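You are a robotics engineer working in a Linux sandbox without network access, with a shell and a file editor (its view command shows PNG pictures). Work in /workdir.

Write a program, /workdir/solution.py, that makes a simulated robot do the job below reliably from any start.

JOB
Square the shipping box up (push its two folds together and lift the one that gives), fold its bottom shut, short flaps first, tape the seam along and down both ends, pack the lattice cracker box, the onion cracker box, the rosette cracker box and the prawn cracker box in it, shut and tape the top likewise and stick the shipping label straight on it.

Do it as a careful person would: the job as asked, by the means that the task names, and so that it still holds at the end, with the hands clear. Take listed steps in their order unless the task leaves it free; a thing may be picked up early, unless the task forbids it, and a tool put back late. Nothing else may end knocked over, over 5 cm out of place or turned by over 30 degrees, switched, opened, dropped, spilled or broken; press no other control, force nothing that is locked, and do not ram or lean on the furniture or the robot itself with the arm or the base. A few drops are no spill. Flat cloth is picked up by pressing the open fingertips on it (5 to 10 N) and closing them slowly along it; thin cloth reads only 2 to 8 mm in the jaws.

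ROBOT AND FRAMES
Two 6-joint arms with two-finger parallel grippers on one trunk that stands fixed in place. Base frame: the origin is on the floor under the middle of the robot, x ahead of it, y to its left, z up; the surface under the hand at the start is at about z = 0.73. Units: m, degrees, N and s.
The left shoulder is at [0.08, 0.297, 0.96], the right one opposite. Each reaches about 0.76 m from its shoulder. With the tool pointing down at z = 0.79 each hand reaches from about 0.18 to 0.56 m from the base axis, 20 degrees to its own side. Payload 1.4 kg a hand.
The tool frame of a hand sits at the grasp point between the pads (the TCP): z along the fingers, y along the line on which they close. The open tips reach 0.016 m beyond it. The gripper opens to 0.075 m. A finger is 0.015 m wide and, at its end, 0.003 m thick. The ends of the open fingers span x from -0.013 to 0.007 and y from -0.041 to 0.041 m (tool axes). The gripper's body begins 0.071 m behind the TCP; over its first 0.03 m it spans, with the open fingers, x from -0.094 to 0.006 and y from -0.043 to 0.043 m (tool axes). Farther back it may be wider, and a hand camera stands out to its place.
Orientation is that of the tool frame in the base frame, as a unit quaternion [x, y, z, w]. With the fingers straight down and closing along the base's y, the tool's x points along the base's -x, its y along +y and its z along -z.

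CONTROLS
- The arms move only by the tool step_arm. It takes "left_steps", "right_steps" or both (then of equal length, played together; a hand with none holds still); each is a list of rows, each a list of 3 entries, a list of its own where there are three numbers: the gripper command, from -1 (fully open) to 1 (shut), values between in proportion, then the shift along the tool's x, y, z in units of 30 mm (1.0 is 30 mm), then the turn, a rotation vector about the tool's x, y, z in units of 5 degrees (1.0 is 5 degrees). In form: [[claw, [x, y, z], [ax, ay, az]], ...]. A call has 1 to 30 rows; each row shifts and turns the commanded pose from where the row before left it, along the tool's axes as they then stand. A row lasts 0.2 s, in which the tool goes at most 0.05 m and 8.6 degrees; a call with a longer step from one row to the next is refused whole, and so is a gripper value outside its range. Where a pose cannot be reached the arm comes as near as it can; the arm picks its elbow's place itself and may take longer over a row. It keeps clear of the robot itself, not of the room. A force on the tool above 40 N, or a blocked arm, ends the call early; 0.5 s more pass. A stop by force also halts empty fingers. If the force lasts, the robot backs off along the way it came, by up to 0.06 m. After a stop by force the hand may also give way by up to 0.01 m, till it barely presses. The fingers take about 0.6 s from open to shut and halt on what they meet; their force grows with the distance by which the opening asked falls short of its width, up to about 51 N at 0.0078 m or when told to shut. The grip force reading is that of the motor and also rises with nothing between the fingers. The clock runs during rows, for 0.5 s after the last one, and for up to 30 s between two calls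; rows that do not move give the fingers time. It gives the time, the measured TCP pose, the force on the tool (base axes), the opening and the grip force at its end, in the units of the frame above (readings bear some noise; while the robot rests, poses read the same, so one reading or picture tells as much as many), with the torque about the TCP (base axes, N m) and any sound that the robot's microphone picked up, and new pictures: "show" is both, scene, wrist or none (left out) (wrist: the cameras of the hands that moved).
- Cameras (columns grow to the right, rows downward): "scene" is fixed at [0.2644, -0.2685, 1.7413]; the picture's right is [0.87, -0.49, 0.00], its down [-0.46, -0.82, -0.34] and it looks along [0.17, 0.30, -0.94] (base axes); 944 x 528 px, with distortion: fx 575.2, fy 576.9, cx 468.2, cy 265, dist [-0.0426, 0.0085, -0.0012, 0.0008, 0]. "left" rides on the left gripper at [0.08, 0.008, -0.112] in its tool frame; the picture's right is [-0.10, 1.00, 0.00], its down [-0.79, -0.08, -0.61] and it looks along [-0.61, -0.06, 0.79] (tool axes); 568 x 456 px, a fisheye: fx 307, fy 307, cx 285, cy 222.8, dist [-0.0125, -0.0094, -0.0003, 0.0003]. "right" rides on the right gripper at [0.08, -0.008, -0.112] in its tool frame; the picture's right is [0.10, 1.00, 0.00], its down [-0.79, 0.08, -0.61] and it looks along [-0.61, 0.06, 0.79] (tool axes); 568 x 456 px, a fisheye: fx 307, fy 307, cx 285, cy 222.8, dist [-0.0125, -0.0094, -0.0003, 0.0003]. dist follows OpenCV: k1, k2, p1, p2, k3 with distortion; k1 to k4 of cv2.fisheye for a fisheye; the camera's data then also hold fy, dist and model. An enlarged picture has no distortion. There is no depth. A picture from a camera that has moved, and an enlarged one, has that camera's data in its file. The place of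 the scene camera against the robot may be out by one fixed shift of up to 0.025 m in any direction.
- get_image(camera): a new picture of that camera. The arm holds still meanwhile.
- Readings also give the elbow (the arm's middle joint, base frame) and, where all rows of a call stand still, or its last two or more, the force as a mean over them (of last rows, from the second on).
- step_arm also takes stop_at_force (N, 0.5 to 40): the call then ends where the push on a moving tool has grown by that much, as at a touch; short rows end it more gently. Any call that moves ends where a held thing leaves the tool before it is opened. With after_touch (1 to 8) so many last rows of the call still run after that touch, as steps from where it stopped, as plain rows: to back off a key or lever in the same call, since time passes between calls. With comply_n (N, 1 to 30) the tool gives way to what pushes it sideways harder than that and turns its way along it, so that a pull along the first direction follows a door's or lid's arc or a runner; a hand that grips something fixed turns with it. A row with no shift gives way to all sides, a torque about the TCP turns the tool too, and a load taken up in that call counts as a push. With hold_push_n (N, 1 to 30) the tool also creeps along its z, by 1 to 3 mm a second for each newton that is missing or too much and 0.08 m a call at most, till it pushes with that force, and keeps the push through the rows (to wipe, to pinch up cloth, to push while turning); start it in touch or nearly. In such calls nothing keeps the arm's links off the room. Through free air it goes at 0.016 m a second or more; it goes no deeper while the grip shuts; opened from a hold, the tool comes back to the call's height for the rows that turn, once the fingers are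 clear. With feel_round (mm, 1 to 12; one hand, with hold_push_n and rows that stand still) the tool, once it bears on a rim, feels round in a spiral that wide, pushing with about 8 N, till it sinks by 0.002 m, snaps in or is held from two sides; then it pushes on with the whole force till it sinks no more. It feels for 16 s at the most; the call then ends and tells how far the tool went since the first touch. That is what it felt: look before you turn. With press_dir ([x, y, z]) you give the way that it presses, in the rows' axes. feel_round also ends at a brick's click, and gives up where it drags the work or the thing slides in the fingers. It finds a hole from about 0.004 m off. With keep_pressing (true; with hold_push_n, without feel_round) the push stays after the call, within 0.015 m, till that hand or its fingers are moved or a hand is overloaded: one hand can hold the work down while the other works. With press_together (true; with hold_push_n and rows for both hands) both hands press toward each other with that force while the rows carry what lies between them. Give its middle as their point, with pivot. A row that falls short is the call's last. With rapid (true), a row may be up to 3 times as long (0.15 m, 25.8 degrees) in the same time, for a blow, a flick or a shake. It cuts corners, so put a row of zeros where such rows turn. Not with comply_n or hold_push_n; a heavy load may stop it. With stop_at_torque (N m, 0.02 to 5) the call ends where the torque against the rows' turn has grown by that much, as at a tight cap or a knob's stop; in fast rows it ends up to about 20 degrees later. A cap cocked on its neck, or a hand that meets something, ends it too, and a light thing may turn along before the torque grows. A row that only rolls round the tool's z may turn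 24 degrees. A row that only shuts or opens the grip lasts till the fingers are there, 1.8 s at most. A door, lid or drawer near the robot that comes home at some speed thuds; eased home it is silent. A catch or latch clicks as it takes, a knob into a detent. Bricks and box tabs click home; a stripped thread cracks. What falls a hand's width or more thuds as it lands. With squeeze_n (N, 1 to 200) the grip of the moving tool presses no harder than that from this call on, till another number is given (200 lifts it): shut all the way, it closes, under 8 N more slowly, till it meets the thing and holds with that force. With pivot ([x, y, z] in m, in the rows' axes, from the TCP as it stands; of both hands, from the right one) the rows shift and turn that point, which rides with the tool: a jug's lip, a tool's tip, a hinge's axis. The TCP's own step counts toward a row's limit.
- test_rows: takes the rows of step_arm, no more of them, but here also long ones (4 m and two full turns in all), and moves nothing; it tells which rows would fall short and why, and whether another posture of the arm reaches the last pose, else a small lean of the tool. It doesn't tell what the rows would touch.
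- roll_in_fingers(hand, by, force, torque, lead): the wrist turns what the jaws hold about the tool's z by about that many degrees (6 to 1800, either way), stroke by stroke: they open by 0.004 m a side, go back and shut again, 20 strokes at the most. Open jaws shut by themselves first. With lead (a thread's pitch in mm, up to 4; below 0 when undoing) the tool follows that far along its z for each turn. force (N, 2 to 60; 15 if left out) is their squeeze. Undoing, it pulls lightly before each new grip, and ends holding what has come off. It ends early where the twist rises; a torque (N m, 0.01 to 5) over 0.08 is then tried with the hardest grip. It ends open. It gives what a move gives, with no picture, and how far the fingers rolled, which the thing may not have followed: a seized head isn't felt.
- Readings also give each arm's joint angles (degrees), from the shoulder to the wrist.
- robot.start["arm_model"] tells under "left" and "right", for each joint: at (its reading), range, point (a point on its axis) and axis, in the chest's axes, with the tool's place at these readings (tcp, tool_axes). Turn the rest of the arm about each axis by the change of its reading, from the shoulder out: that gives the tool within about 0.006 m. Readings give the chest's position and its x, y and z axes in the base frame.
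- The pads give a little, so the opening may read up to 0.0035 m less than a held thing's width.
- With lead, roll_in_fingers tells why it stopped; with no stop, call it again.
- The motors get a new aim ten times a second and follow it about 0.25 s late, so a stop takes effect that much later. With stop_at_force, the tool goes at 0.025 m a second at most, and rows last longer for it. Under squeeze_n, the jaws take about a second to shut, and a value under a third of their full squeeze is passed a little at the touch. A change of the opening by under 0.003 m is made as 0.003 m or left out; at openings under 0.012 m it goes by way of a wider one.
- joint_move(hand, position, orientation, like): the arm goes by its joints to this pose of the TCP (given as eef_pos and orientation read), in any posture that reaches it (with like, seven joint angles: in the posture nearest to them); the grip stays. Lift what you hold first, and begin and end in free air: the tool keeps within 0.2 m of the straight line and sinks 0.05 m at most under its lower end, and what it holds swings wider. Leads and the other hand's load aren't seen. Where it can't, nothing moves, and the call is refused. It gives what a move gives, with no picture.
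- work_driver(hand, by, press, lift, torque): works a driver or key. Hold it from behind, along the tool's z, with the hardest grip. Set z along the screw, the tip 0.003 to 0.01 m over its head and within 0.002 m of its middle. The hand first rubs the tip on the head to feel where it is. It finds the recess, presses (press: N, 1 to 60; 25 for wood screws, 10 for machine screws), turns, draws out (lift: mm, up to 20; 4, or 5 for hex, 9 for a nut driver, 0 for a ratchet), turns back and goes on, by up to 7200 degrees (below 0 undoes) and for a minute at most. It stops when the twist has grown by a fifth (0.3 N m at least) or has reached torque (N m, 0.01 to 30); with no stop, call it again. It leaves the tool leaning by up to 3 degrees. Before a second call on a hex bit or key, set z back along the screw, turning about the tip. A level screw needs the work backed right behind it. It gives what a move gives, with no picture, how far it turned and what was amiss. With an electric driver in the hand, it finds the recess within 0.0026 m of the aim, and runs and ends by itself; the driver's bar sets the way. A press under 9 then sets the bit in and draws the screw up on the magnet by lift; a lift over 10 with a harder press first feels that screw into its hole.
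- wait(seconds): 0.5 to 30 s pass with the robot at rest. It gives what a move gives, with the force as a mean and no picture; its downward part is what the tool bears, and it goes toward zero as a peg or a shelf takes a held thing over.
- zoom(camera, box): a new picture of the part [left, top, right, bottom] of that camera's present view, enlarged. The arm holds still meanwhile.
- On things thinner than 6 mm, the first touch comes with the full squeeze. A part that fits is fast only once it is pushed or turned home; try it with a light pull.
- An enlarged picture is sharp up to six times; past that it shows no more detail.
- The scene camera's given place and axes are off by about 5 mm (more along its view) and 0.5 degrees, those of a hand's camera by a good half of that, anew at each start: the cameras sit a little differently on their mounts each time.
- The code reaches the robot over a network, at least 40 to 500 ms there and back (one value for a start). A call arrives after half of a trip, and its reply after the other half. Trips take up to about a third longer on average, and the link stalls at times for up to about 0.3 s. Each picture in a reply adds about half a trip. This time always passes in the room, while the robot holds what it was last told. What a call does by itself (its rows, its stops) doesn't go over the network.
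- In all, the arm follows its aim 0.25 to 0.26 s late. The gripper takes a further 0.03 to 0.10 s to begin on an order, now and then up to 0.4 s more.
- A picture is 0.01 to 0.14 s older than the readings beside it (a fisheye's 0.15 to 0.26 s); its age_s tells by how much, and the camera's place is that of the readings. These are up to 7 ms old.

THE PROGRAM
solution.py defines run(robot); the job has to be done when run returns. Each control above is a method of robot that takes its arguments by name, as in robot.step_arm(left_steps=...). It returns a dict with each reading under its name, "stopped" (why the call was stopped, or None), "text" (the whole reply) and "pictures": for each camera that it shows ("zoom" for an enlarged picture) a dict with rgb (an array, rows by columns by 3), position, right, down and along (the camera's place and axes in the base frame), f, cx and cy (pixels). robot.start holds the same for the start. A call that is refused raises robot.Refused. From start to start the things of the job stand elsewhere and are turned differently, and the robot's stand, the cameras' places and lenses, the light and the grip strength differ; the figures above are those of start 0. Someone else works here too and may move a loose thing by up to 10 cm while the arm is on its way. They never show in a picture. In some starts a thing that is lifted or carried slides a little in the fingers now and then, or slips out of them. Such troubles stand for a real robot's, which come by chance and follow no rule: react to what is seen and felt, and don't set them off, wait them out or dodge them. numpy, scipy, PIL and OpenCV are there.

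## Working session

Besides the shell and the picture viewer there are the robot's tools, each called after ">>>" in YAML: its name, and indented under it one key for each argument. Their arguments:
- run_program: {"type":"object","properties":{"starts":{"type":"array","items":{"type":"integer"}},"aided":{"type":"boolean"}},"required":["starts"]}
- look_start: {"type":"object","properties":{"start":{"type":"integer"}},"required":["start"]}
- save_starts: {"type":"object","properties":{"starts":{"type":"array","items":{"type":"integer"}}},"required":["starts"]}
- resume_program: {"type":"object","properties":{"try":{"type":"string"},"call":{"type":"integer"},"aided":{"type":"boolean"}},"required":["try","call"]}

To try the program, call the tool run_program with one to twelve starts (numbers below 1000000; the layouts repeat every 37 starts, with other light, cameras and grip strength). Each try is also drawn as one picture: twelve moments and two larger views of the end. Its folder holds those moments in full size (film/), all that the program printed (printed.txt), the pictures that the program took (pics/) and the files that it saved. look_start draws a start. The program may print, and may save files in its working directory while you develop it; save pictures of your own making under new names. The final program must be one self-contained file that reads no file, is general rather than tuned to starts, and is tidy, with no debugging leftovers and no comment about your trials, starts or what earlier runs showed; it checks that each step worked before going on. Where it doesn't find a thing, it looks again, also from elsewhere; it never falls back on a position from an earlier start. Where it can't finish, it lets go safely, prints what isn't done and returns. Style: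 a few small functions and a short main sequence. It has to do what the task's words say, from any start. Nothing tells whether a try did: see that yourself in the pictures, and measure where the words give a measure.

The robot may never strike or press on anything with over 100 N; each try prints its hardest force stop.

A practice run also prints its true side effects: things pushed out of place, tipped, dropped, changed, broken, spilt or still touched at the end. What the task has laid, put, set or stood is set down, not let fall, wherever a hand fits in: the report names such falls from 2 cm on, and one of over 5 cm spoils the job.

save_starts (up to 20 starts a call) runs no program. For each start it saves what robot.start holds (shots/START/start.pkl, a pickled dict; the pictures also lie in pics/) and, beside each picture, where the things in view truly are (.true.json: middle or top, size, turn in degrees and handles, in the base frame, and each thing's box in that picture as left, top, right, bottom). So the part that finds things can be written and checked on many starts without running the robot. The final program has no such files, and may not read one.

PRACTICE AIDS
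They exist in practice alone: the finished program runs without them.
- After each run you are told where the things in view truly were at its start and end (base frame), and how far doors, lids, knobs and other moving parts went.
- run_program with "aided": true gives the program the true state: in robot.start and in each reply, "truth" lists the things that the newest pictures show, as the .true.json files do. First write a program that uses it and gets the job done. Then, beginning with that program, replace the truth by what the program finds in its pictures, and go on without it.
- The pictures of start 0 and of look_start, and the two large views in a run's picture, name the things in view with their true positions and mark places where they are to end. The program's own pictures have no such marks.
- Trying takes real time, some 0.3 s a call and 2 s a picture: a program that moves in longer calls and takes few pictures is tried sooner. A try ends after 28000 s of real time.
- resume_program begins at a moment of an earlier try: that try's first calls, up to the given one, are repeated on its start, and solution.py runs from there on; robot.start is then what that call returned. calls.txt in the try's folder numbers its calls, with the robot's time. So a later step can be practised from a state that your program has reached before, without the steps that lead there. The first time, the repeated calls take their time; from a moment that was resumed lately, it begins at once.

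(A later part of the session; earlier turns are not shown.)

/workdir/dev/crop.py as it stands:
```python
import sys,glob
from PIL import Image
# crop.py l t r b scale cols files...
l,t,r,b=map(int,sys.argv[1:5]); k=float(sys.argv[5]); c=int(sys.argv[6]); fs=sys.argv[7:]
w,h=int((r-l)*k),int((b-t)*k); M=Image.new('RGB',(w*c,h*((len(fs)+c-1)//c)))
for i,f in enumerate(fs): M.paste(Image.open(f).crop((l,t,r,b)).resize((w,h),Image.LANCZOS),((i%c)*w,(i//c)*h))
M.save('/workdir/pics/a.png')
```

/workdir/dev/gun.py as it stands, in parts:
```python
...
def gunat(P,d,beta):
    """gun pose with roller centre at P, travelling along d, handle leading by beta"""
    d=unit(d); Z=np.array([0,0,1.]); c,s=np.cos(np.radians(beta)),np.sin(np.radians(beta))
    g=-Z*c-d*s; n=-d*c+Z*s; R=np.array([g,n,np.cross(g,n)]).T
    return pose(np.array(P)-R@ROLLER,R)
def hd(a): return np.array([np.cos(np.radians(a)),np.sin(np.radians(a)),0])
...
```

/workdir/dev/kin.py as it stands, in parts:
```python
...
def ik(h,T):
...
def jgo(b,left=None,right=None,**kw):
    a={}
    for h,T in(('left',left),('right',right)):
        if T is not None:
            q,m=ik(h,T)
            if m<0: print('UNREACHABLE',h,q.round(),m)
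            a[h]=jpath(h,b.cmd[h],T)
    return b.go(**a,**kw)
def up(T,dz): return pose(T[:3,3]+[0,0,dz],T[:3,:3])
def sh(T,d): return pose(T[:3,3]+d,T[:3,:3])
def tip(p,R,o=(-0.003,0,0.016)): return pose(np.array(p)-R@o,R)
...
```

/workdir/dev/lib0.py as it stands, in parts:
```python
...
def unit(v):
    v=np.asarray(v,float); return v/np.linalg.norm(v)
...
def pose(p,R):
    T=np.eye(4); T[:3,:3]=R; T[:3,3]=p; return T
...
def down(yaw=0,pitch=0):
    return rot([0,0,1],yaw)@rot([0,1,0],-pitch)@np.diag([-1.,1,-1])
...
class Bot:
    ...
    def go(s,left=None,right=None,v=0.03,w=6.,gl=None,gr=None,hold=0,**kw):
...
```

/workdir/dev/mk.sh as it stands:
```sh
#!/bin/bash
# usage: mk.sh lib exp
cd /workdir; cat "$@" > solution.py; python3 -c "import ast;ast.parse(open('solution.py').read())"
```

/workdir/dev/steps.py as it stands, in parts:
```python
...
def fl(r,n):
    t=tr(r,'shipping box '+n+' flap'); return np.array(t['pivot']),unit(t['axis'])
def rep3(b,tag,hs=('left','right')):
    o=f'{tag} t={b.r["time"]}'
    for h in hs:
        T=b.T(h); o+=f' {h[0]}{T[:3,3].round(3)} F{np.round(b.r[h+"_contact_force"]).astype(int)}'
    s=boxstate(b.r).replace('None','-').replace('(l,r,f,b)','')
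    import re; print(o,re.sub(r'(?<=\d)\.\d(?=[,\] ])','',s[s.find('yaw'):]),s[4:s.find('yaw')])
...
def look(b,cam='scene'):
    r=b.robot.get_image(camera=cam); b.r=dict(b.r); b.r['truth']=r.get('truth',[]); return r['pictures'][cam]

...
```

```bash
cd /workdir
cat > /tmp/s2.py <<'EOF'
import os; os.chdir('/tmp')
exec(''.join(open('/workdir/dev/'+f).read()+'\n' for f in('lib0.py','kin.py','gun.py','steps.py')))
print=builtins.print
def score(c,head,top,H):
    d=hd(head); C=np.array([*c,top])
    W=[(-0.125,-0.05,-10),(-0.125,0.015,-10),(-0.11,0.015,0),(0,0.012,20),(0.11,0.015,40),(0.125,0,50),(0.125,-0.05,50),(0.125,-0.05,25)]
    return min(ik('right',gunat(C+a*d+z*Z,d,be)@H)[1] for a,z,be in W)
for name,mk in(('std',lambda p:pose([0.04,0,-0.004],down(0,p))),('flip',lambda p:pose([0.04,0,-0.004],down(180,-p)))):
  for c in[(0.36,-0.08),(0.36,-0.2),(0.43,0.0),(0.43,-0.1),(0.43,-0.2),(0.48,-0.15)]:
    o=''
    for head in range(60,271,15):
        m,p=max((min(score(c,head,t,mk(p)) for t in(0.917,0.837)),p) for p in(15,30,45))
        if m>-8: o+=f' {head}:{m:.0f}(p{p})'
    print(name,c,o)
EOF
python3 /tmp/s2.py
```

```text
std (0.36, -0.08) 
std (0.36, -0.2) 
std (0.43, 0.0) 
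std (0.43, -0.1) 
std (0.43, -0.2) 
std (0.48, -0.15) 
flip (0.36, -0.08)  105:14(p15) 120:21(p15) 135:29(p15) 150:22(p30) 165:0(p15)
flip (0.36, -0.2)  90:11(p15) 105:17(p30) 120:21(p15) 135:21(p30) 150:-3(p15)
flip (0.43, 0.0)  120:28(p15) 135:39(p15) 150:30(p15)
flip (0.43, -0.1)  105:21(p15) 120:30(p15) 135:30(p15) 150:14(p15)
flip (0.43, -0.2)  90:17(p15) 105:25(p15) 120:27(p30) 135:12(p15)
flip (0.48, -0.15)  90:19(p15) 105:28(p15) 120:39(p15) 135:26(p15)
```

```bash
cd /workdir; cat > /tmp/s2.py <<'EOF'
import os; os.chdir('/tmp')
exec(''.join(open('/workdir/dev/'+f).read()+'\n' for f in('lib0.py','kin.py','gun.py','steps.py')))
print=builtins.print
def score(c,head,top,H,h='right'):
    d=hd(head); C=np.array([*c,top])
    W=[(-0.125,-0.05,0),(-0.125,0.015,0),(0,0.012,20),(0.11,0.015,35),(0.125,0,45),(0.125,-0.05,45),(0.125,-0.05,25)]
    return min((ik(h,gunat(C+a*d+z*Z,d,be)@H)[1],i) for i,(a,z,be) in enumerate(W))
for c in[(0.36,-0.08),(0.36,-0.2),(0.43,0.0),(0.43,-0.1),(0.43,-0.2),(0.48,-0.15)]:
    o=''
    for head in range(0,360,15):
        m,p=max((min(score(c,head,t,pose([0.04,0,-0.004],down(0,p))) for t in(0.917,0.837)),p) for p in(-30,-15,0,15,30,45,55))
        if m[0]>-15: o+=f' {head}:{m[0]:.0f}(p{p},w{m[1]})'
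    print('std',c,o)
d=hd(180); C=np.array([0.43,-0.15,0.917])
for a,z,be in[(-0.125,-0.05,0),(-0.125,0.015,0),(0,0.012,20),(0.11,0.015,35),(0.125,-0.05,45)]:
    print([ik('right',gunat(C+a*d+z*Z,d,be)@pose([0.04,0,-0.004],down(0,p)))[0].round().astype(int).tolist() for p in(30,45)])
EOF
python3 /tmp/s2.py
```

```text
std (0.36, -0.08)  180:-10(p30,w4)
std (0.36, -0.2) 
std (0.43, 0.0) 
std (0.43, -0.1) 
std (0.43, -0.2)  165:-15(p15,w5)
std (0.48, -0.15) 
[[-1, 67, 14, 101, 30, 87], [1, 63, 14, 102, 45, 91]]
[[-1, 61, 14, 107, 30, 87], [1, 58, 14, 108, 45, 91]]
[[-2, 7, 95, 62, 29, 86], [1, 3, 90, 66, 45, 91]]
[[-4, -34, 131, 56, 28, 82], [2, -41, 127, 57, 46, 93]]
[[-7, -53, 157, 40, 26, 79], [4, -66, 154, 45, 48, 94]]
```

```bash
cd /workdir
cat > dev/e20.py <<'EOF'
def run(robot):
    b=Bot(robot,'033_start25'); look(b); h='right'
    L=sh(b.cmd['left'],[-0.055,-0.01,0]); b.go(left=[up(b.cmd['left'],0.06),up(L,0.06)],hold=5); rep3(b,'air',[])
    for k in(3,10): b.r=robot.wait(seconds=k); look(b); rep3(b,'air',[])
    p,u=fl(b.r,'back bottom'); X=unit([u[0],u[1],0]); X*=np.sign(X[0]); Y=np.cross(Z,X); D=p-0.11*X
    def at(th):
        t=np.radians(th); return tip(D-0.135*(np.cos(t)*X+np.sin(t)*Y)-0.03*Z,down(max(0,th-90)*0.8+10,50),(-0.013,0,0.016))
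    jgo(b,right=up(at(40),0.03),gr=1); b.go(right=[at(th) for th in(40,70,100,120,138)],v=0.015); rep3(b,'over',[h])
    b.go(right=[at(th) for th in(120,100,70,55)],v=0.015); rep3(b,'back',[h])
    b.r=robot.wait(seconds=8); look(b); rep3(b,'air',[])
    b.go(right=[at(th) for th in(80,99)],v=0.015); rep3(b,'sq',[h])
    b.go(left=L,right=up(at(99),-0.045),v=0.01); rep3(b,'down',[h])
    b.go(gl=-0.3,hold=3); b.go(left=up(L,0.07),right=sh(b.cmd[h],-0.04*X)); jgo(b,left=pose([0.3,0.3,1.0],down(0,30)),right=pose([0.25,-0.25,1.05],down(0,20))); look(b); rep3(b,'free',[])
    p,u=fl(b.r,'left bottom'); Y=unit([u[0],u[1],0]); Y*=np.sign(Y[1]); X=np.cross(Y,Z); yaw=np.degrees(np.arctan2(X[1],X[0]))
    def pl(ph,r,pit=10):
        t=np.radians(ph); return tip(p+r*(np.cos(t)*Z+np.sin(t)*X),down(yaw,pit),(-0.03,0,-0.002))
    def tp(ph,r,pit=10):
        t=np.radians(ph); return tip(p+r*(np.cos(t)*Z+np.sin(t)*X),down(yaw,pit),(0,0,0.016))
    b.go(right=pl(-3,0.11)); 
    for T,n in[(pl(-3,0.07),0),(pl(15,0.065),15),(pl(35,0.065),35),(pl(55,0.07),55),(tp(80,0.058),80),(tp(105,0.06),105),(tp(130,0.06,0),130),(tp(150,0.06,0),150)]:
        b.go(right=T,v=0.01); rep3(b,n,[h])
    look(b)
    b.go(right=[tp(100,0.06),up(tp(60,0.06),0.08)],v=0.02); b.go(right=pose([0.25,-0.35,1.05],down(0,30)),show='scene'); rep3(b,'off',[h])
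    for k in(10,): b.r=robot.wait(seconds=k); look(b); rep3(b,'wait',[])
EOF
dev/mk.sh dev/lib0.py dev/kin.py dev/gun.py dev/steps.py dev/e20.py
```

```text
(no output)
```

>>> resume_program:
  try: "runs/033_start25"
  call: 45
  aided: true

```text
start 25: the program ran to its end; ended at 188 s after 32 calls; force stops 0; side effects: none; picture: runs/035_start25/film.png
truly, at the start (base frame, m): shipping box middle [0.487, -0.078, 0.732], turned -96.0 degrees; lattice cracker box middle [0.438, 0.198, 0.749], turned -59.0 degrees; shipping box inside top [0.443, -0.074, 0.813], turned -96.0 degrees; onion cracker box middle [0.428, 0.38, 0.749], turned -116.0 degrees; rosette cracker box middle [0.608, 0.143, 0.749], turned 148.0 degrees; prawn cracker box middle [0.547, 0.274, 0.749], turned -74.0 degrees; shipping label middle [0.665, 0.283, 0.805], turned -54.0 degrees; shipping box left bottom flap middle [0.403, -0.04, 0.738], turned to 0.0 degrees (shut 90.0, open 0.0); shipping box front bottom flap middle [0.396, -0.069, 0.732], turned to 0.0 degrees (shut 90.0, open 0.0); shipping box back bottom flap middle [0.381, -0.229, 0.741], turned to 0.0 degrees (shut 90.0, open 0.0); shipping box left wall middle [0.49, -0.048, 0.738], turned to 2.0 degrees (shut 90.0, open 0.0); shipping box back wall middle [0.472, -0.238, 0.741], turned to 178.0 degrees (shut 90.0, open 0.0); label feeder middle [0.686, 0.298, 0.767], turned -54.0 degrees; shipping box left top flap middle [0.577, -0.057, 0.738], turned to 0.0 degrees (shut 90.0, open 0.0); shipping box front top flap middle [0.578, -0.087, 0.732], turned to 0.0 degrees (shut 90.0, open 0.0); shipping box back top flap middle [0.562, -0.247, 0.741], turned to 0.0 degrees (shut 90.0, open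 0.0)
truly, at the end (base frame, m): shipping box middle [0.544, -0.193, 0.861], turned 5.0 degrees; lattice cracker box middle [0.438, 0.198, 0.749], turned -59.0 degrees; shipping box inside top [0.538, -0.112, 0.906], turned 5.0 degrees; onion cracker box middle [0.428, 0.38, 0.749], turned -116.0 degrees; rosette cracker box middle [0.612, 0.147, 0.749], turned 149.0 degrees; prawn cracker box middle [0.547, 0.274, 0.749], turned -74.0 degrees; shipping label middle [0.665, 0.283, 0.805], turned -54.0 degrees; shipping box left bottom flap middle [0.452, -0.121, 0.946], turned to 22.5 degrees (shut 90.0, open 0.0); shipping box front bottom flap middle [0.545, -0.194, 0.953], turned to -1.5 degrees (shut 90.0, open 0.0); shipping box left wall middle [0.436, -0.12, 0.861], turned to 82.9 degrees (shut 90.0, open 0.0); shipping box left top flap middle [0.435, -0.12, 0.774], turned to -1.2 degrees (shut 90.0, open 0.0); shipping box back bottom flap middle [0.551, -0.031, 0.953], turned to 1.2 degrees (shut 90.0, open 0.0); shipping box front top flap middle [0.545, -0.194, 0.77], turned to -0.5 degrees (shut 90.0, open 0.0); shipping box back wall middle [0.551, -0.03, 0.861], turned to 97.1 degrees (shut 90.0, open 0.0)
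truly, parts that move: shipping box left bottom flap turns from 90 (shut) to 0 (open) degrees: 0 at the start, 0 to 46.4 on the way, 22.5 at the end; shipping box front bottom flap turns from 90 (shut) to 0 (open) degrees: 0 at the start, -5.1 to 0 on the way, -1.5 at the end; shipping box back bottom flap turns from 90 (shut) to 0 (open) degrees: 0 at the start, -3 to 2.6 on the way, 1.2 at the end; shipping box left wall turns from 90 (shut) to 0 (open) degrees: 2 at the start, 2 to 130.8 on the way, 82.9 at the end; shipping box back wall turns from 90 (shut) to 0 (open) degrees: 178 at the start, 49.2 to 178 on the way, 97.1 at the end; shipping box left top flap turns from 90 (shut) to 0 (open) degrees: 0 at the start, -1.3 to 0 on the way, -1.2 at the end; shipping box front top flap turns from 90 (shut) to 0 (open) degrees: 0 at the start, -1.3 to 0.4 on the way, -0.5 at the end; shipping box back top flap turns from 90 (shut) to 0 (open) degrees: 0 at the start, 0 to 2.1 on the way, 1.1 at the end
```

```bash
cd /workdir; d=$(ls -d runs/* | tail -1); cut -c1-150 $d/log.txt; python3 dev/crop.py 400 120 760 440 1 4 $(ls $d/pics/*scene.png | tail -4)
```

```text
air t=106.9 yaw 0 tilt 83 wall 75 bot [1, -1, -0, -3] top [-1, -, -, 0] [0.388, -0.187, 0.883] 
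air t=110.7 yaw 0 tilt 83 wall 75 bot [1, -1, -0, -3] top [-1, -, -, 0] [0.387, -0.187, 0.883] 
air t=122.1 yaw 0 tilt 83 wall 75 bot [1, -1, -0, -3] top [-1, -, -, 0] [0.387, -0.187, 0.882] 
over t=131.1 r[ 0.399 -0.143  0.917] F[-5  0  0] yaw 2 tilt 83 wall 130 bot [4, -, -0, -1] top [-1, -, -0, 0] [0.538, -0.142, 0.884] 
back t=135.0 r[ 0.222 -0.151  0.919] F[1 1 1] yaw 1 tilt 83 wall 82 bot [1, -1, -0, -1] top [-1, -, -, 0] [0.413, -0.185, 0.883] 
air t=143.8 yaw 1 tilt 83 wall 82 bot [1, -1, -0, -1] top [-1, -, -, 0] [0.412, -0.186, 0.884] 
sq t=146.7 r[ 0.313 -0.178  0.914] F[-2  0 -1] yaw 1 tilt 83 wall 92 bot [1, -1, -0, -1] top [-1, -, -0, 0] [0.44, -0.186, 0.882] 
down t=148.8 r[ 0.325 -0.172  0.881] F[-1  1  1] yaw 2 tilt 90 wall 94 bot [2, -1, -0, 2] top [-1, -, 0, 0] [0.457, -0.199, 0.862] 
free t=156.3 yaw 3 tilt 90 wall 90 bot [1, -1, -0, 1] top [-1, -, 0, -] [0.457, -0.198, 0.861] 
0 t=160.4 r[ 0.31  -0.122  0.976] F[-1  1  1] yaw 3 tilt 90 wall 90 bot [1, -1, -0, 1] top [-1, -, 0, 0] [0.457, -0.198, 0.861] 
15 t=161.8 r[ 0.324 -0.122  0.967] F[-2 -1  0] yaw 2 tilt 90 wall 83 bot [2, -1, -0, 1] top [-1, -, 0, 0] [0.457, -0.198, 0.861] 
35 t=163.3 r[ 0.344 -0.122  0.956] F[-3 -1  0] yaw 3 tilt 90 wall 82 bot [2, -1, -0, 1] top [-1, -, 0, 0] [0.483, -0.196, 0.861] 
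55 t=164.7 r[ 0.364 -0.12   0.949] F[-4 -1  2] yaw 4 tilt 90 wall 82 bot [6, -1, -0, 1] top [-1, -, 0, 0] [0.501, -0.194, 0.861] 
80 t=166.2 r[ 0.395 -0.118  0.947] F[-4  0  4] yaw 4 tilt 90 wall 82 bot [11, -1, -0, 1] top [-1, -, 0, 0] [0.524, -0.191, 0.861] 
105 t=167.6 r[ 0.414 -0.114  0.938] F[ 1 -1 12] yaw 4 tilt 90 wall 82 bot [25, -1, -1, 1] top [-1, -, -1, 2] [0.524, -0.189, 0.861] 
130 t=169.1 r[ 0.403 -0.115  0.911] F[-3 -1  7] yaw 4 tilt 90 wall 82 bot [43, -1, -4, 1] top [-1, -, -0, 1] [0.524, -0.19, 0.861] 
150 t=170.5 r[ 0.396 -0.114  0.902] F[ 0  0 14] yaw 4 tilt 90 wall 82 bot [46, -, -5, 1] top [-1, -, -0, 1] [0.524, -0.19, 0.861] 
off t=176.7 r[ 0.255 -0.351  1.052] F[1 1 1] yaw 5 tilt 90 wall 82 bot [22, -, -1, 1] top [-1, -, -0, -] [0.544, -0.193, 0.861] 
wait t=187.7 yaw 5 tilt 90 wall 82 bot [22, -, -1, 1] top [-1, -, -0, -] [0.544, -0.193, 0.861] 
```

```bash
cd /workdir; ls dev runs | head -120
```

```text
dev:
calchk.py
cam.py
crop.py
e1.py
e10.py
e11.py
e12.py
e13.py
e14.py
e15.py
e16.py
e17.py
e18.py
e19.py
e2.py
e20.py
e3.py
e4.py
e5.py
e6.py
e7.py
e8.py
e9.py
gun.py
gunshape.py
kin.py
last.sh
lib0.py
mk.sh
mont.py
steps.py

runs:
003_start1
004_start0
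005_start0
006_start0
007_start0
008_start25
009_start25
010_start25
011_start25
012_start25
013_start0
014_start0
015_start0
016_start25
017_start25
018_start25
019_start4
020_start4
021_start4
022_start4
023_start0
023_start4
024_start25
025_start0
026_start0
027_start0
028_start0
029_start25
030_start25
031_start25
032_start25
033_start25
034_start25
035_start25
```

```bash
cd /workdir; cat dev/lib0.py dev/kin.py dev/gun.py
```

```text
import numpy as np, cv2, json, pickle
from scipy.spatial.transform import Rotation as Rot
from PIL import Image
np.set_printoptions(precision=4,suppress=True,linewidth=200)
def unit(v):
    v=np.asarray(v,float); return v/np.linalg.norm(v)
def rot(axis,deg): return Rot.from_rotvec(unit(axis)*np.radians(deg)).as_matrix()
def pose(p,R):
    T=np.eye(4); T[:3,:3]=R; T[:3,3]=p; return T
def frame(z,x):
    z=unit(z); y=unit(np.cross(z,x)); return np.array([np.cross(y,z),y,z]).T
def down(yaw=0,pitch=0):
    return rot([0,0,1],yaw)@rot([0,1,0],-pitch)@np.diag([-1.,1,-1])
def lerp(A,B,s):
    w=Rot.from_matrix(A[:3,:3].T@B[:3,:3]).as_rotvec()
    return pose(A[:3,3]*(1-s)+B[:3,3]*s,A[:3,:3]@Rot.from_rotvec(w*s).as_matrix())
def gap(A,B):
    return np.linalg.norm(A[:3,3]-B[:3,3]),np.degrees(Rot.from_matrix(A[:3,:3].T@B[:3,:3]).magnitude())
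def measured(r,h): return pose(r[h+'_eef_pos'],Rot.from_quat(r[h+'_orientation']).as_matrix())
def tr(r,name):
    for t in r.get('truth',[]):
        if t['name']==name: return t
class Bot:
    def __init__(s,robot,resume=None):
        s.robot=robot; s.r=robot.start; s.hist={}
        if resume:
            H=pickle.load(open(f'/workdir/runs/{resume}/cmds.pkl','rb')); s.hist=H
            t=max(k for k in H if k<=s.r['time']+1e-6); s.cmd,s.grip=H[t]; s.hist={k:v for k,v in H.items() if k<=t}
            s.cmd=dict(s.cmd); s.grip=dict(s.grip)
            s.sc=robot.get_image(camera='scene')['pictures']['scene']; return
        s.sc=robot.get_image(camera='scene')['pictures']['scene']
        s.cmd={h:measured(s.r,h) for h in('left','right')}
        s.grip={h:(-1. if s.r[h+'_grip_width']>0.07 else 1.) for h in('left','right')}
    def T(s,h): return measured(s.r,h)
    def go(s,left=None,right=None,v=0.03,w=6.,gl=None,gr=None,hold=0,**kw):
        paths={h:([p] if isinstance(p,np.ndarray) else list(p)) for h,p in(('left',left),('right',right)) if p is not None}
        for h,g in(('left',gl),('right',gr)):
            if g is not None:
                s.grip[h]=g
                if h not in paths: paths[h]=[s.cmd[h]]*max([1]+[len(p) for p in paths.values()])
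        n=len(next(iter(paths.values()))); seq={h:[s.cmd[h]] for h in paths}
        for i in range(n):
            m=1
            for h in paths:
                d,a=gap(seq[h][-1],paths[h][i]); m=max(m,int(np.ceil(d/v-1e-6)),int(np.ceil(a/w-1e-6)))
            for h in paths:
                A=seq[h][-1]; seq[h]+=[within(h,lerp(A,paths[h][i],(k+1)/m)) for k in range(m)]
        for h in paths: seq[h]+=[seq[h][-1]]*hold
        N=len(seq[h])-1
        for a in range(0,N,30):
            b=min(N,a+30); args={}
            for h in paths:
                rows=[]
                for k in range(a,b):
                    D=np.linalg.inv(seq[h][k])@seq[h][k+1]
                    rows.append([float(s.grip[h]),(D[:3,3]/0.03).tolist(),(np.degrees(Rot.from_matrix(D[:3,:3]).as_rotvec())/5).tolist()])
                args[h+'_steps']=rows
            k2=dict(kw)
            if b<N: k2.pop('show',None)
            s.r=s.robot.step_arm(**args,**k2)
            for h in paths: s.cmd[h]=seq[h][b]
            if s.r['stopped']:
                print('STOPPED',s.r['stopped'])
                for h in paths: s.cmd[h]=s.T(h)
                break
        s.hist[s.r['time']]=(dict(s.cmd),dict(s.grip)); pickle.dump(s.hist,open('cmds.pkl','wb'))
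        if 'short' in s.r['text']: print('SHORT',[l for l in s.r['text'].split('\n') if 'short' in l])
        return s.r
    def rep(s,tag=''):
        o=f'{tag} t={s.r["time"]} n={s.robot._n-1}'
        for h in('left','right'):
            T=s.T(h); e=(T[:3,3]-s.cmd[h][:3,3])*1000; a=np.degrees(Rot.from_matrix(T[:3,:3]@s.cmd[h][:3,:3].T).as_rotvec())
            o+=f'\n   {h[0]} p={T[:3,3].round(3)} e={e.round(1)} a={a.round(1)} F={s.r[h+"_contact_force"]} w={s.r[h+"_grip_width"]} q={np.round(s.r[h+"_joint angles"]).astype(int)[[0,1,3,4,5,6]]}'
        print(o)
import builtins
_log=open('log.txt','w') if __name__!='__main__' or True else None
def print(*a,**k):
    builtins.print(*a,**k,file=_log); _log.flush()
def camR(p): 
    u,_,v=np.linalg.svd(np.array([p['right'],p['down'],p['along']],float).T); return u@v
def project(p,P,R=None,t=None):
    R=camR(p) if R is None else R; t=np.array(p['position']) if t is None else t
    q=(np.atleast_2d(P)-t)@R
    f=p['f']; fy=p.get('fy',f); m=p.get('model')
    if m=='fisheye':
        r=np.hypot(q[:,0],q[:,1])+1e-12; th=np.arctan2(r,q[:,2]); k=p['dist']
        d=th*(1+k[0]*th**2+k[1]*th**4+k[2]*th**6+k[3]*th**8)
        x,y=q[:,0]/r*d,q[:,1]/r*d
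    else:
        x,y=q[:,0]/q[:,2],q[:,1]/q[:,2]
        if m=='radial':
            k1,k2,p1,p2,k3=p['dist']; r2=x*x+y*y; s=1+k1*r2+k2*r2**2+k3*r2**3
            x,y=x*s+2*p1*x*y+p2*(r2+2*x*x), y*s+p1*(r2+2*y*y)+2*p2*x*y
    return np.c_[p['cx']+f*x,p['cy']+fy*y]
def zoomat(b,P,rad,cam='scene'):
    p=b.sc if cam=='scene' else b.robot.get_image(camera=cam)['pictures'][cam]
    H,W=p['rgb'].shape[:2]
    u,v=project(p,P)[0]; k=rad*p['f']/np.linalg.norm(np.array(P)-p['position'])
    hh=min(k,H/2); ww=min(hh*W/H,W/2); u=np.clip(u,ww,W-ww); v=np.clip(v,hh,H-hh)
    r=b.robot.zoom(camera=cam,box=[int(u-ww),int(v-hh),int(u+ww),int(v+hh)])
    return r
LIM=np.array([[-148,148],[-88,118],[2,175],[-88,88],[2,178],[-118,118]],float)
SIDE={'left':1.,'right':-1.}
def fk(h,q,links=False):
    s=SIDE[h]; q=np.asarray(q,float)
    R=rot([0,0,1],-s*q[0]); p=np.array([0.06,0.3*s,0.96])+R@[0.02,0,0]; pts=[p]
    R=R@rot([0,1,0],q[1]); p=p+R@[0,0,0.264]; pts.append(p)
    R=R@rot([0,1,0],q[2]); p=p+R@[-0.06,0,0.245]; pts.append(p)
    R=R@rot([0,1,0],q[3]); p=p+R@[0,0,0.074]; pts.append(p)
    R=R@rot([1,0,0],-s*(q[4]-90))@rot([0,0,1],-s*q[5]); p=p+R@[0.044,0,0.1665]
    return (pose(p,R),pts) if links else pose(p,R)
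def ik(h,T):
    s=SIDE[h]; R=T[:3,:3]; W=T[:3,3]-R@[0.044,0,0.1665]-[0.06,0.3*s,0.96]
    az=np.degrees(np.arctan2(W[1],W[0])); A=rot([0,0,1],az); M=A.T@R
    ph=np.arctan2(M[0,2],M[2,2]); ph=ph+2*np.pi*(ph<-np.pi/4)
    yaw=np.degrees(np.arcsin(np.clip(-M[1,2],-1,1)))
    N=(rot([0,1,0],np.degrees(ph))@rot([1,0,0],yaw)).T@M
    roll=np.degrees(np.arctan2(N[1,0],N[0,0]))
    r=np.hypot(W[0],W[1])-0.02-0.074*np.sin(ph); z=W[2]-0.074*np.cos(ph)
    a,b=0.264,np.hypot(0.06,0.245); c=(r*r+z*z-a*a-b*b)/(2*a*b)
    e=np.arccos(np.clip(c,-1,1)); q2=np.degrees(np.arctan2(r,z)-np.arctan2(b*np.sin(e),a+b*np.cos(e)))
    q3=np.degrees(e+np.arctan2(0.06,0.245))
    q=np.array([-s*az,q2,q3,np.degrees(ph)-q2-q3,90-s*yaw,-s*roll])
    m=min((q-LIM[:,0]).min(),(LIM[:,1]-q).min(),np.degrees(e)-15 if c<1 else -15-100*(c-1))
    return q,m
def joints(r,h): return np.array(r[h+'_joint angles'])[[0,1,3,4,5,6]]
def jpath(h,A,B,n=8):
    qa,qb=ik(h,A)[0],ik(h,B)[0]
    return [fk(h,qa+(qb-qa)*(k+1)/n) for k in range(n-1)]+[B]
def jgo(b,left=None,right=None,**kw):
    a={}
    for h,T in(('left',left),('right',right)):
        if T is not None:
            q,m=ik(h,T)
            if m<0: print('UNREACHABLE',h,q.round(),m)
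            a[h]=jpath(h,b.cmd[h],T)
    return b.go(**a,**kw)
def up(T,dz): return pose(T[:3,3]+[0,0,dz],T[:3,:3])
def sh(T,d): return pose(T[:3,3]+d,T[:3,:3])
def tip(p,R,o=(-0.003,0,0.016)): return pose(np.array(p)-R@o,R)
def boxstate(r):
    o=[]
    for t in r.get('truth',[]):
        if t['name']=='shipping box': o.append(f"box {t['centre']} yaw {t['yaw']} tilt {t['tilt']}")
        elif 'now' in t: o.append(f"{''.join(w[0] for w in t['name'].split()[2:])}={t['now']}")
    return ' '.join(sorted(o))
KP=np.array([80,80,80,10,10,10.])
def jac(h,q):
    T=fk(h,q); J=np.zeros((6,6))
    for i in range(6):
        d=np.zeros(6); d[i]=0.01; U=fk(h,q+d)
        J[:3,i]=(U[:3,3]-T[:3,3])/np.radians(0.01); J[3:,i]=Rot.from_matrix(U[:3,:3]@T[:3,:3].T).as_rotvec()/np.radians(0.01)
    return J
def push(h,T,F,at=None):
    q=ik(h,T)[0]; F=np.array(F,float); M=np.zeros(3) if at is None else np.cross(np.array(at)-T[:3,3],F)
    return fk(h,q+np.degrees(jac(h,q).T@np.r_[F,M]/KP))
def dq(b,h):
    q=joints(b.r,h); d=ik(h,b.cmd[h])[0]-q
    tau=jac(h,q).T@np.r_[b.r[h+'_contact_force'],b.r[h+'_ft_torque']]
    print('   dq',h,d.round(1),'tau',tau.round(2),'kp',(-tau/np.radians(d)).round(0))
def flatframe(r):
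    i=tr(r,'shipping box inside'); R=rot([0,0,1],i['yaw'])
    return pose(np.r_[i['top'][:2],0.73]+R@[0.08,0.045,0],R)
def lean(toward,tilt,roll):
    """fingers down, leaning so the tips point toward the heading (deg) by tilt; roll = heading of tool -x"""
    return rot([np.sin(np.radians(toward)),-np.cos(np.radians(toward)),0],tilt)@down(roll)
def boxframe(r):
    t=tr(r,'shipping box'); return pose([t['centre'][0],t['centre'][1],0.73],rot([0,0,1],t['yaw']))
def boxstate(r):
    o={};s=''
    for t in r.get('truth',[]):
        if t['name']=='shipping box': s=f"box {t['centre']} yaw {t['yaw']} tilt {t['tilt']}"
        elif 'now' in t: o[''.join(w[0] for w in t['name'].split()[2:])]=t['now']
    w=o.get('lw',o.get('rw',180-o.get('bw',np.nan)))
    return f"{s} wall {w} bot(l,r,f,b) {[o.get(k+'bf') for k in 'lrfb']} top {[o.get(k+'tf') for k in 'lrfb']}"
def rep2(b,tag,hs=('left','right')):
    o=f'{tag} t={b.r["time"]}'
    for h in hs:
        T=b.T(h); o+=f' | {h[0]} {T[:3,3].round(3)} e={((T[:3,3]-b.cmd[h][:3,3])*1000).round().astype(int)} F={np.round(b.r[h+"_contact_force"]).astype(int)} w={b.r[h+"_grip_width"]*1000:.0f}'
    print(o+'\n     '+boxstate(b.r))
def sync(b,h,T):
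    q=ik(h,T)[0]
    b.r=b.robot.joint_move(hand=h,position=T[:3,3].tolist(),orientation=Rot.from_matrix(T[:3,:3]).as_quat().tolist(),like=[q[0],q[1],0,q[2],q[3],q[4],q[5]]); b.cmd[h]=T

def within(h,T):
    q,m=ik(h,T)
    if m>1: return T
    assert m>-12,('unreachable',h,q.round(),m)
    print('  clamp',h,q.round(),round(m))
    q[2]=max(q[2],30); return fk(h,np.clip(q,LIM[:,0]+1,LIM[:,1]-1))
def gap2grip(w): return 1-2*w/0.075
ROLLER=np.array([0.229,-0.036,0.0])
def gunframe(r):
    t=tr(r,'red tape gun'); R=rot([0,0,1],t['yaw'])
    return pose(np.r_[t['centre'][:2],0.759]+R@[-0.0934,-0.017,0],R)
def gunat(P,d,beta):
    """gun pose with roller centre at P, travelling along d, handle leading by beta"""
    d=unit(d); Z=np.array([0,0,1.]); c,s=np.cos(np.radians(beta)),np.sin(np.radians(beta))
    g=-Z*c-d*s; n=-d*c+Z*s; R=np.array([g,n,np.cross(g,n)]).T
    return pose(np.array(P)-R@ROLLER,R)
def hd(a): return np.array([np.cos(np.radians(a)),np.sin(np.radians(a)),0])
COM=np.array([0.11,0.005,0.0])
def pushes(h,T,loads):
    q=ik(h,T)[0]; W=np.zeros(6)
    for F,at in loads: W+=np.r_[F,np.cross(np.array(at)-T[:3,3],F)]
    return fk(h,q+np.degrees(jac(h,q).T@W/KP))
def guncmd(G,H,F=(0,0,0)):
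    return pushes('right',G@H,[([0,0,5.0],G[:3,:3]@COM+G[:3,3]),(np.array(F,float),G[:3,:3]@ROLLER+G[:3,3])])
def others(r):
    known=('shipping box','cracker','label','leaflet','card')
    return [{k:v for k,v in t.items() if k not in('size','box')} for t in r.get('truth',[]) if not any(k in t['name'] for k in known)]
def grep(b,H,tag):
    G=b.T('right')@np.linalg.inv(H); t=tr(b.r,'red tape gun')
    print(tag,'t',b.r['time'],'roller',(G[:3,:3]@ROLLER+G[:3,3]).round(3),'g',G[:3,0].round(2),'up',G[:3,2].round(2),'F',b.r['right_contact_force'],'w',b.r['right_grip_width'],t and (t['centre'],t['yaw'],t['tilt']),[o for o in others(b.r) if o['name']!='red tape gun'], b.r.get('sound',''))
```

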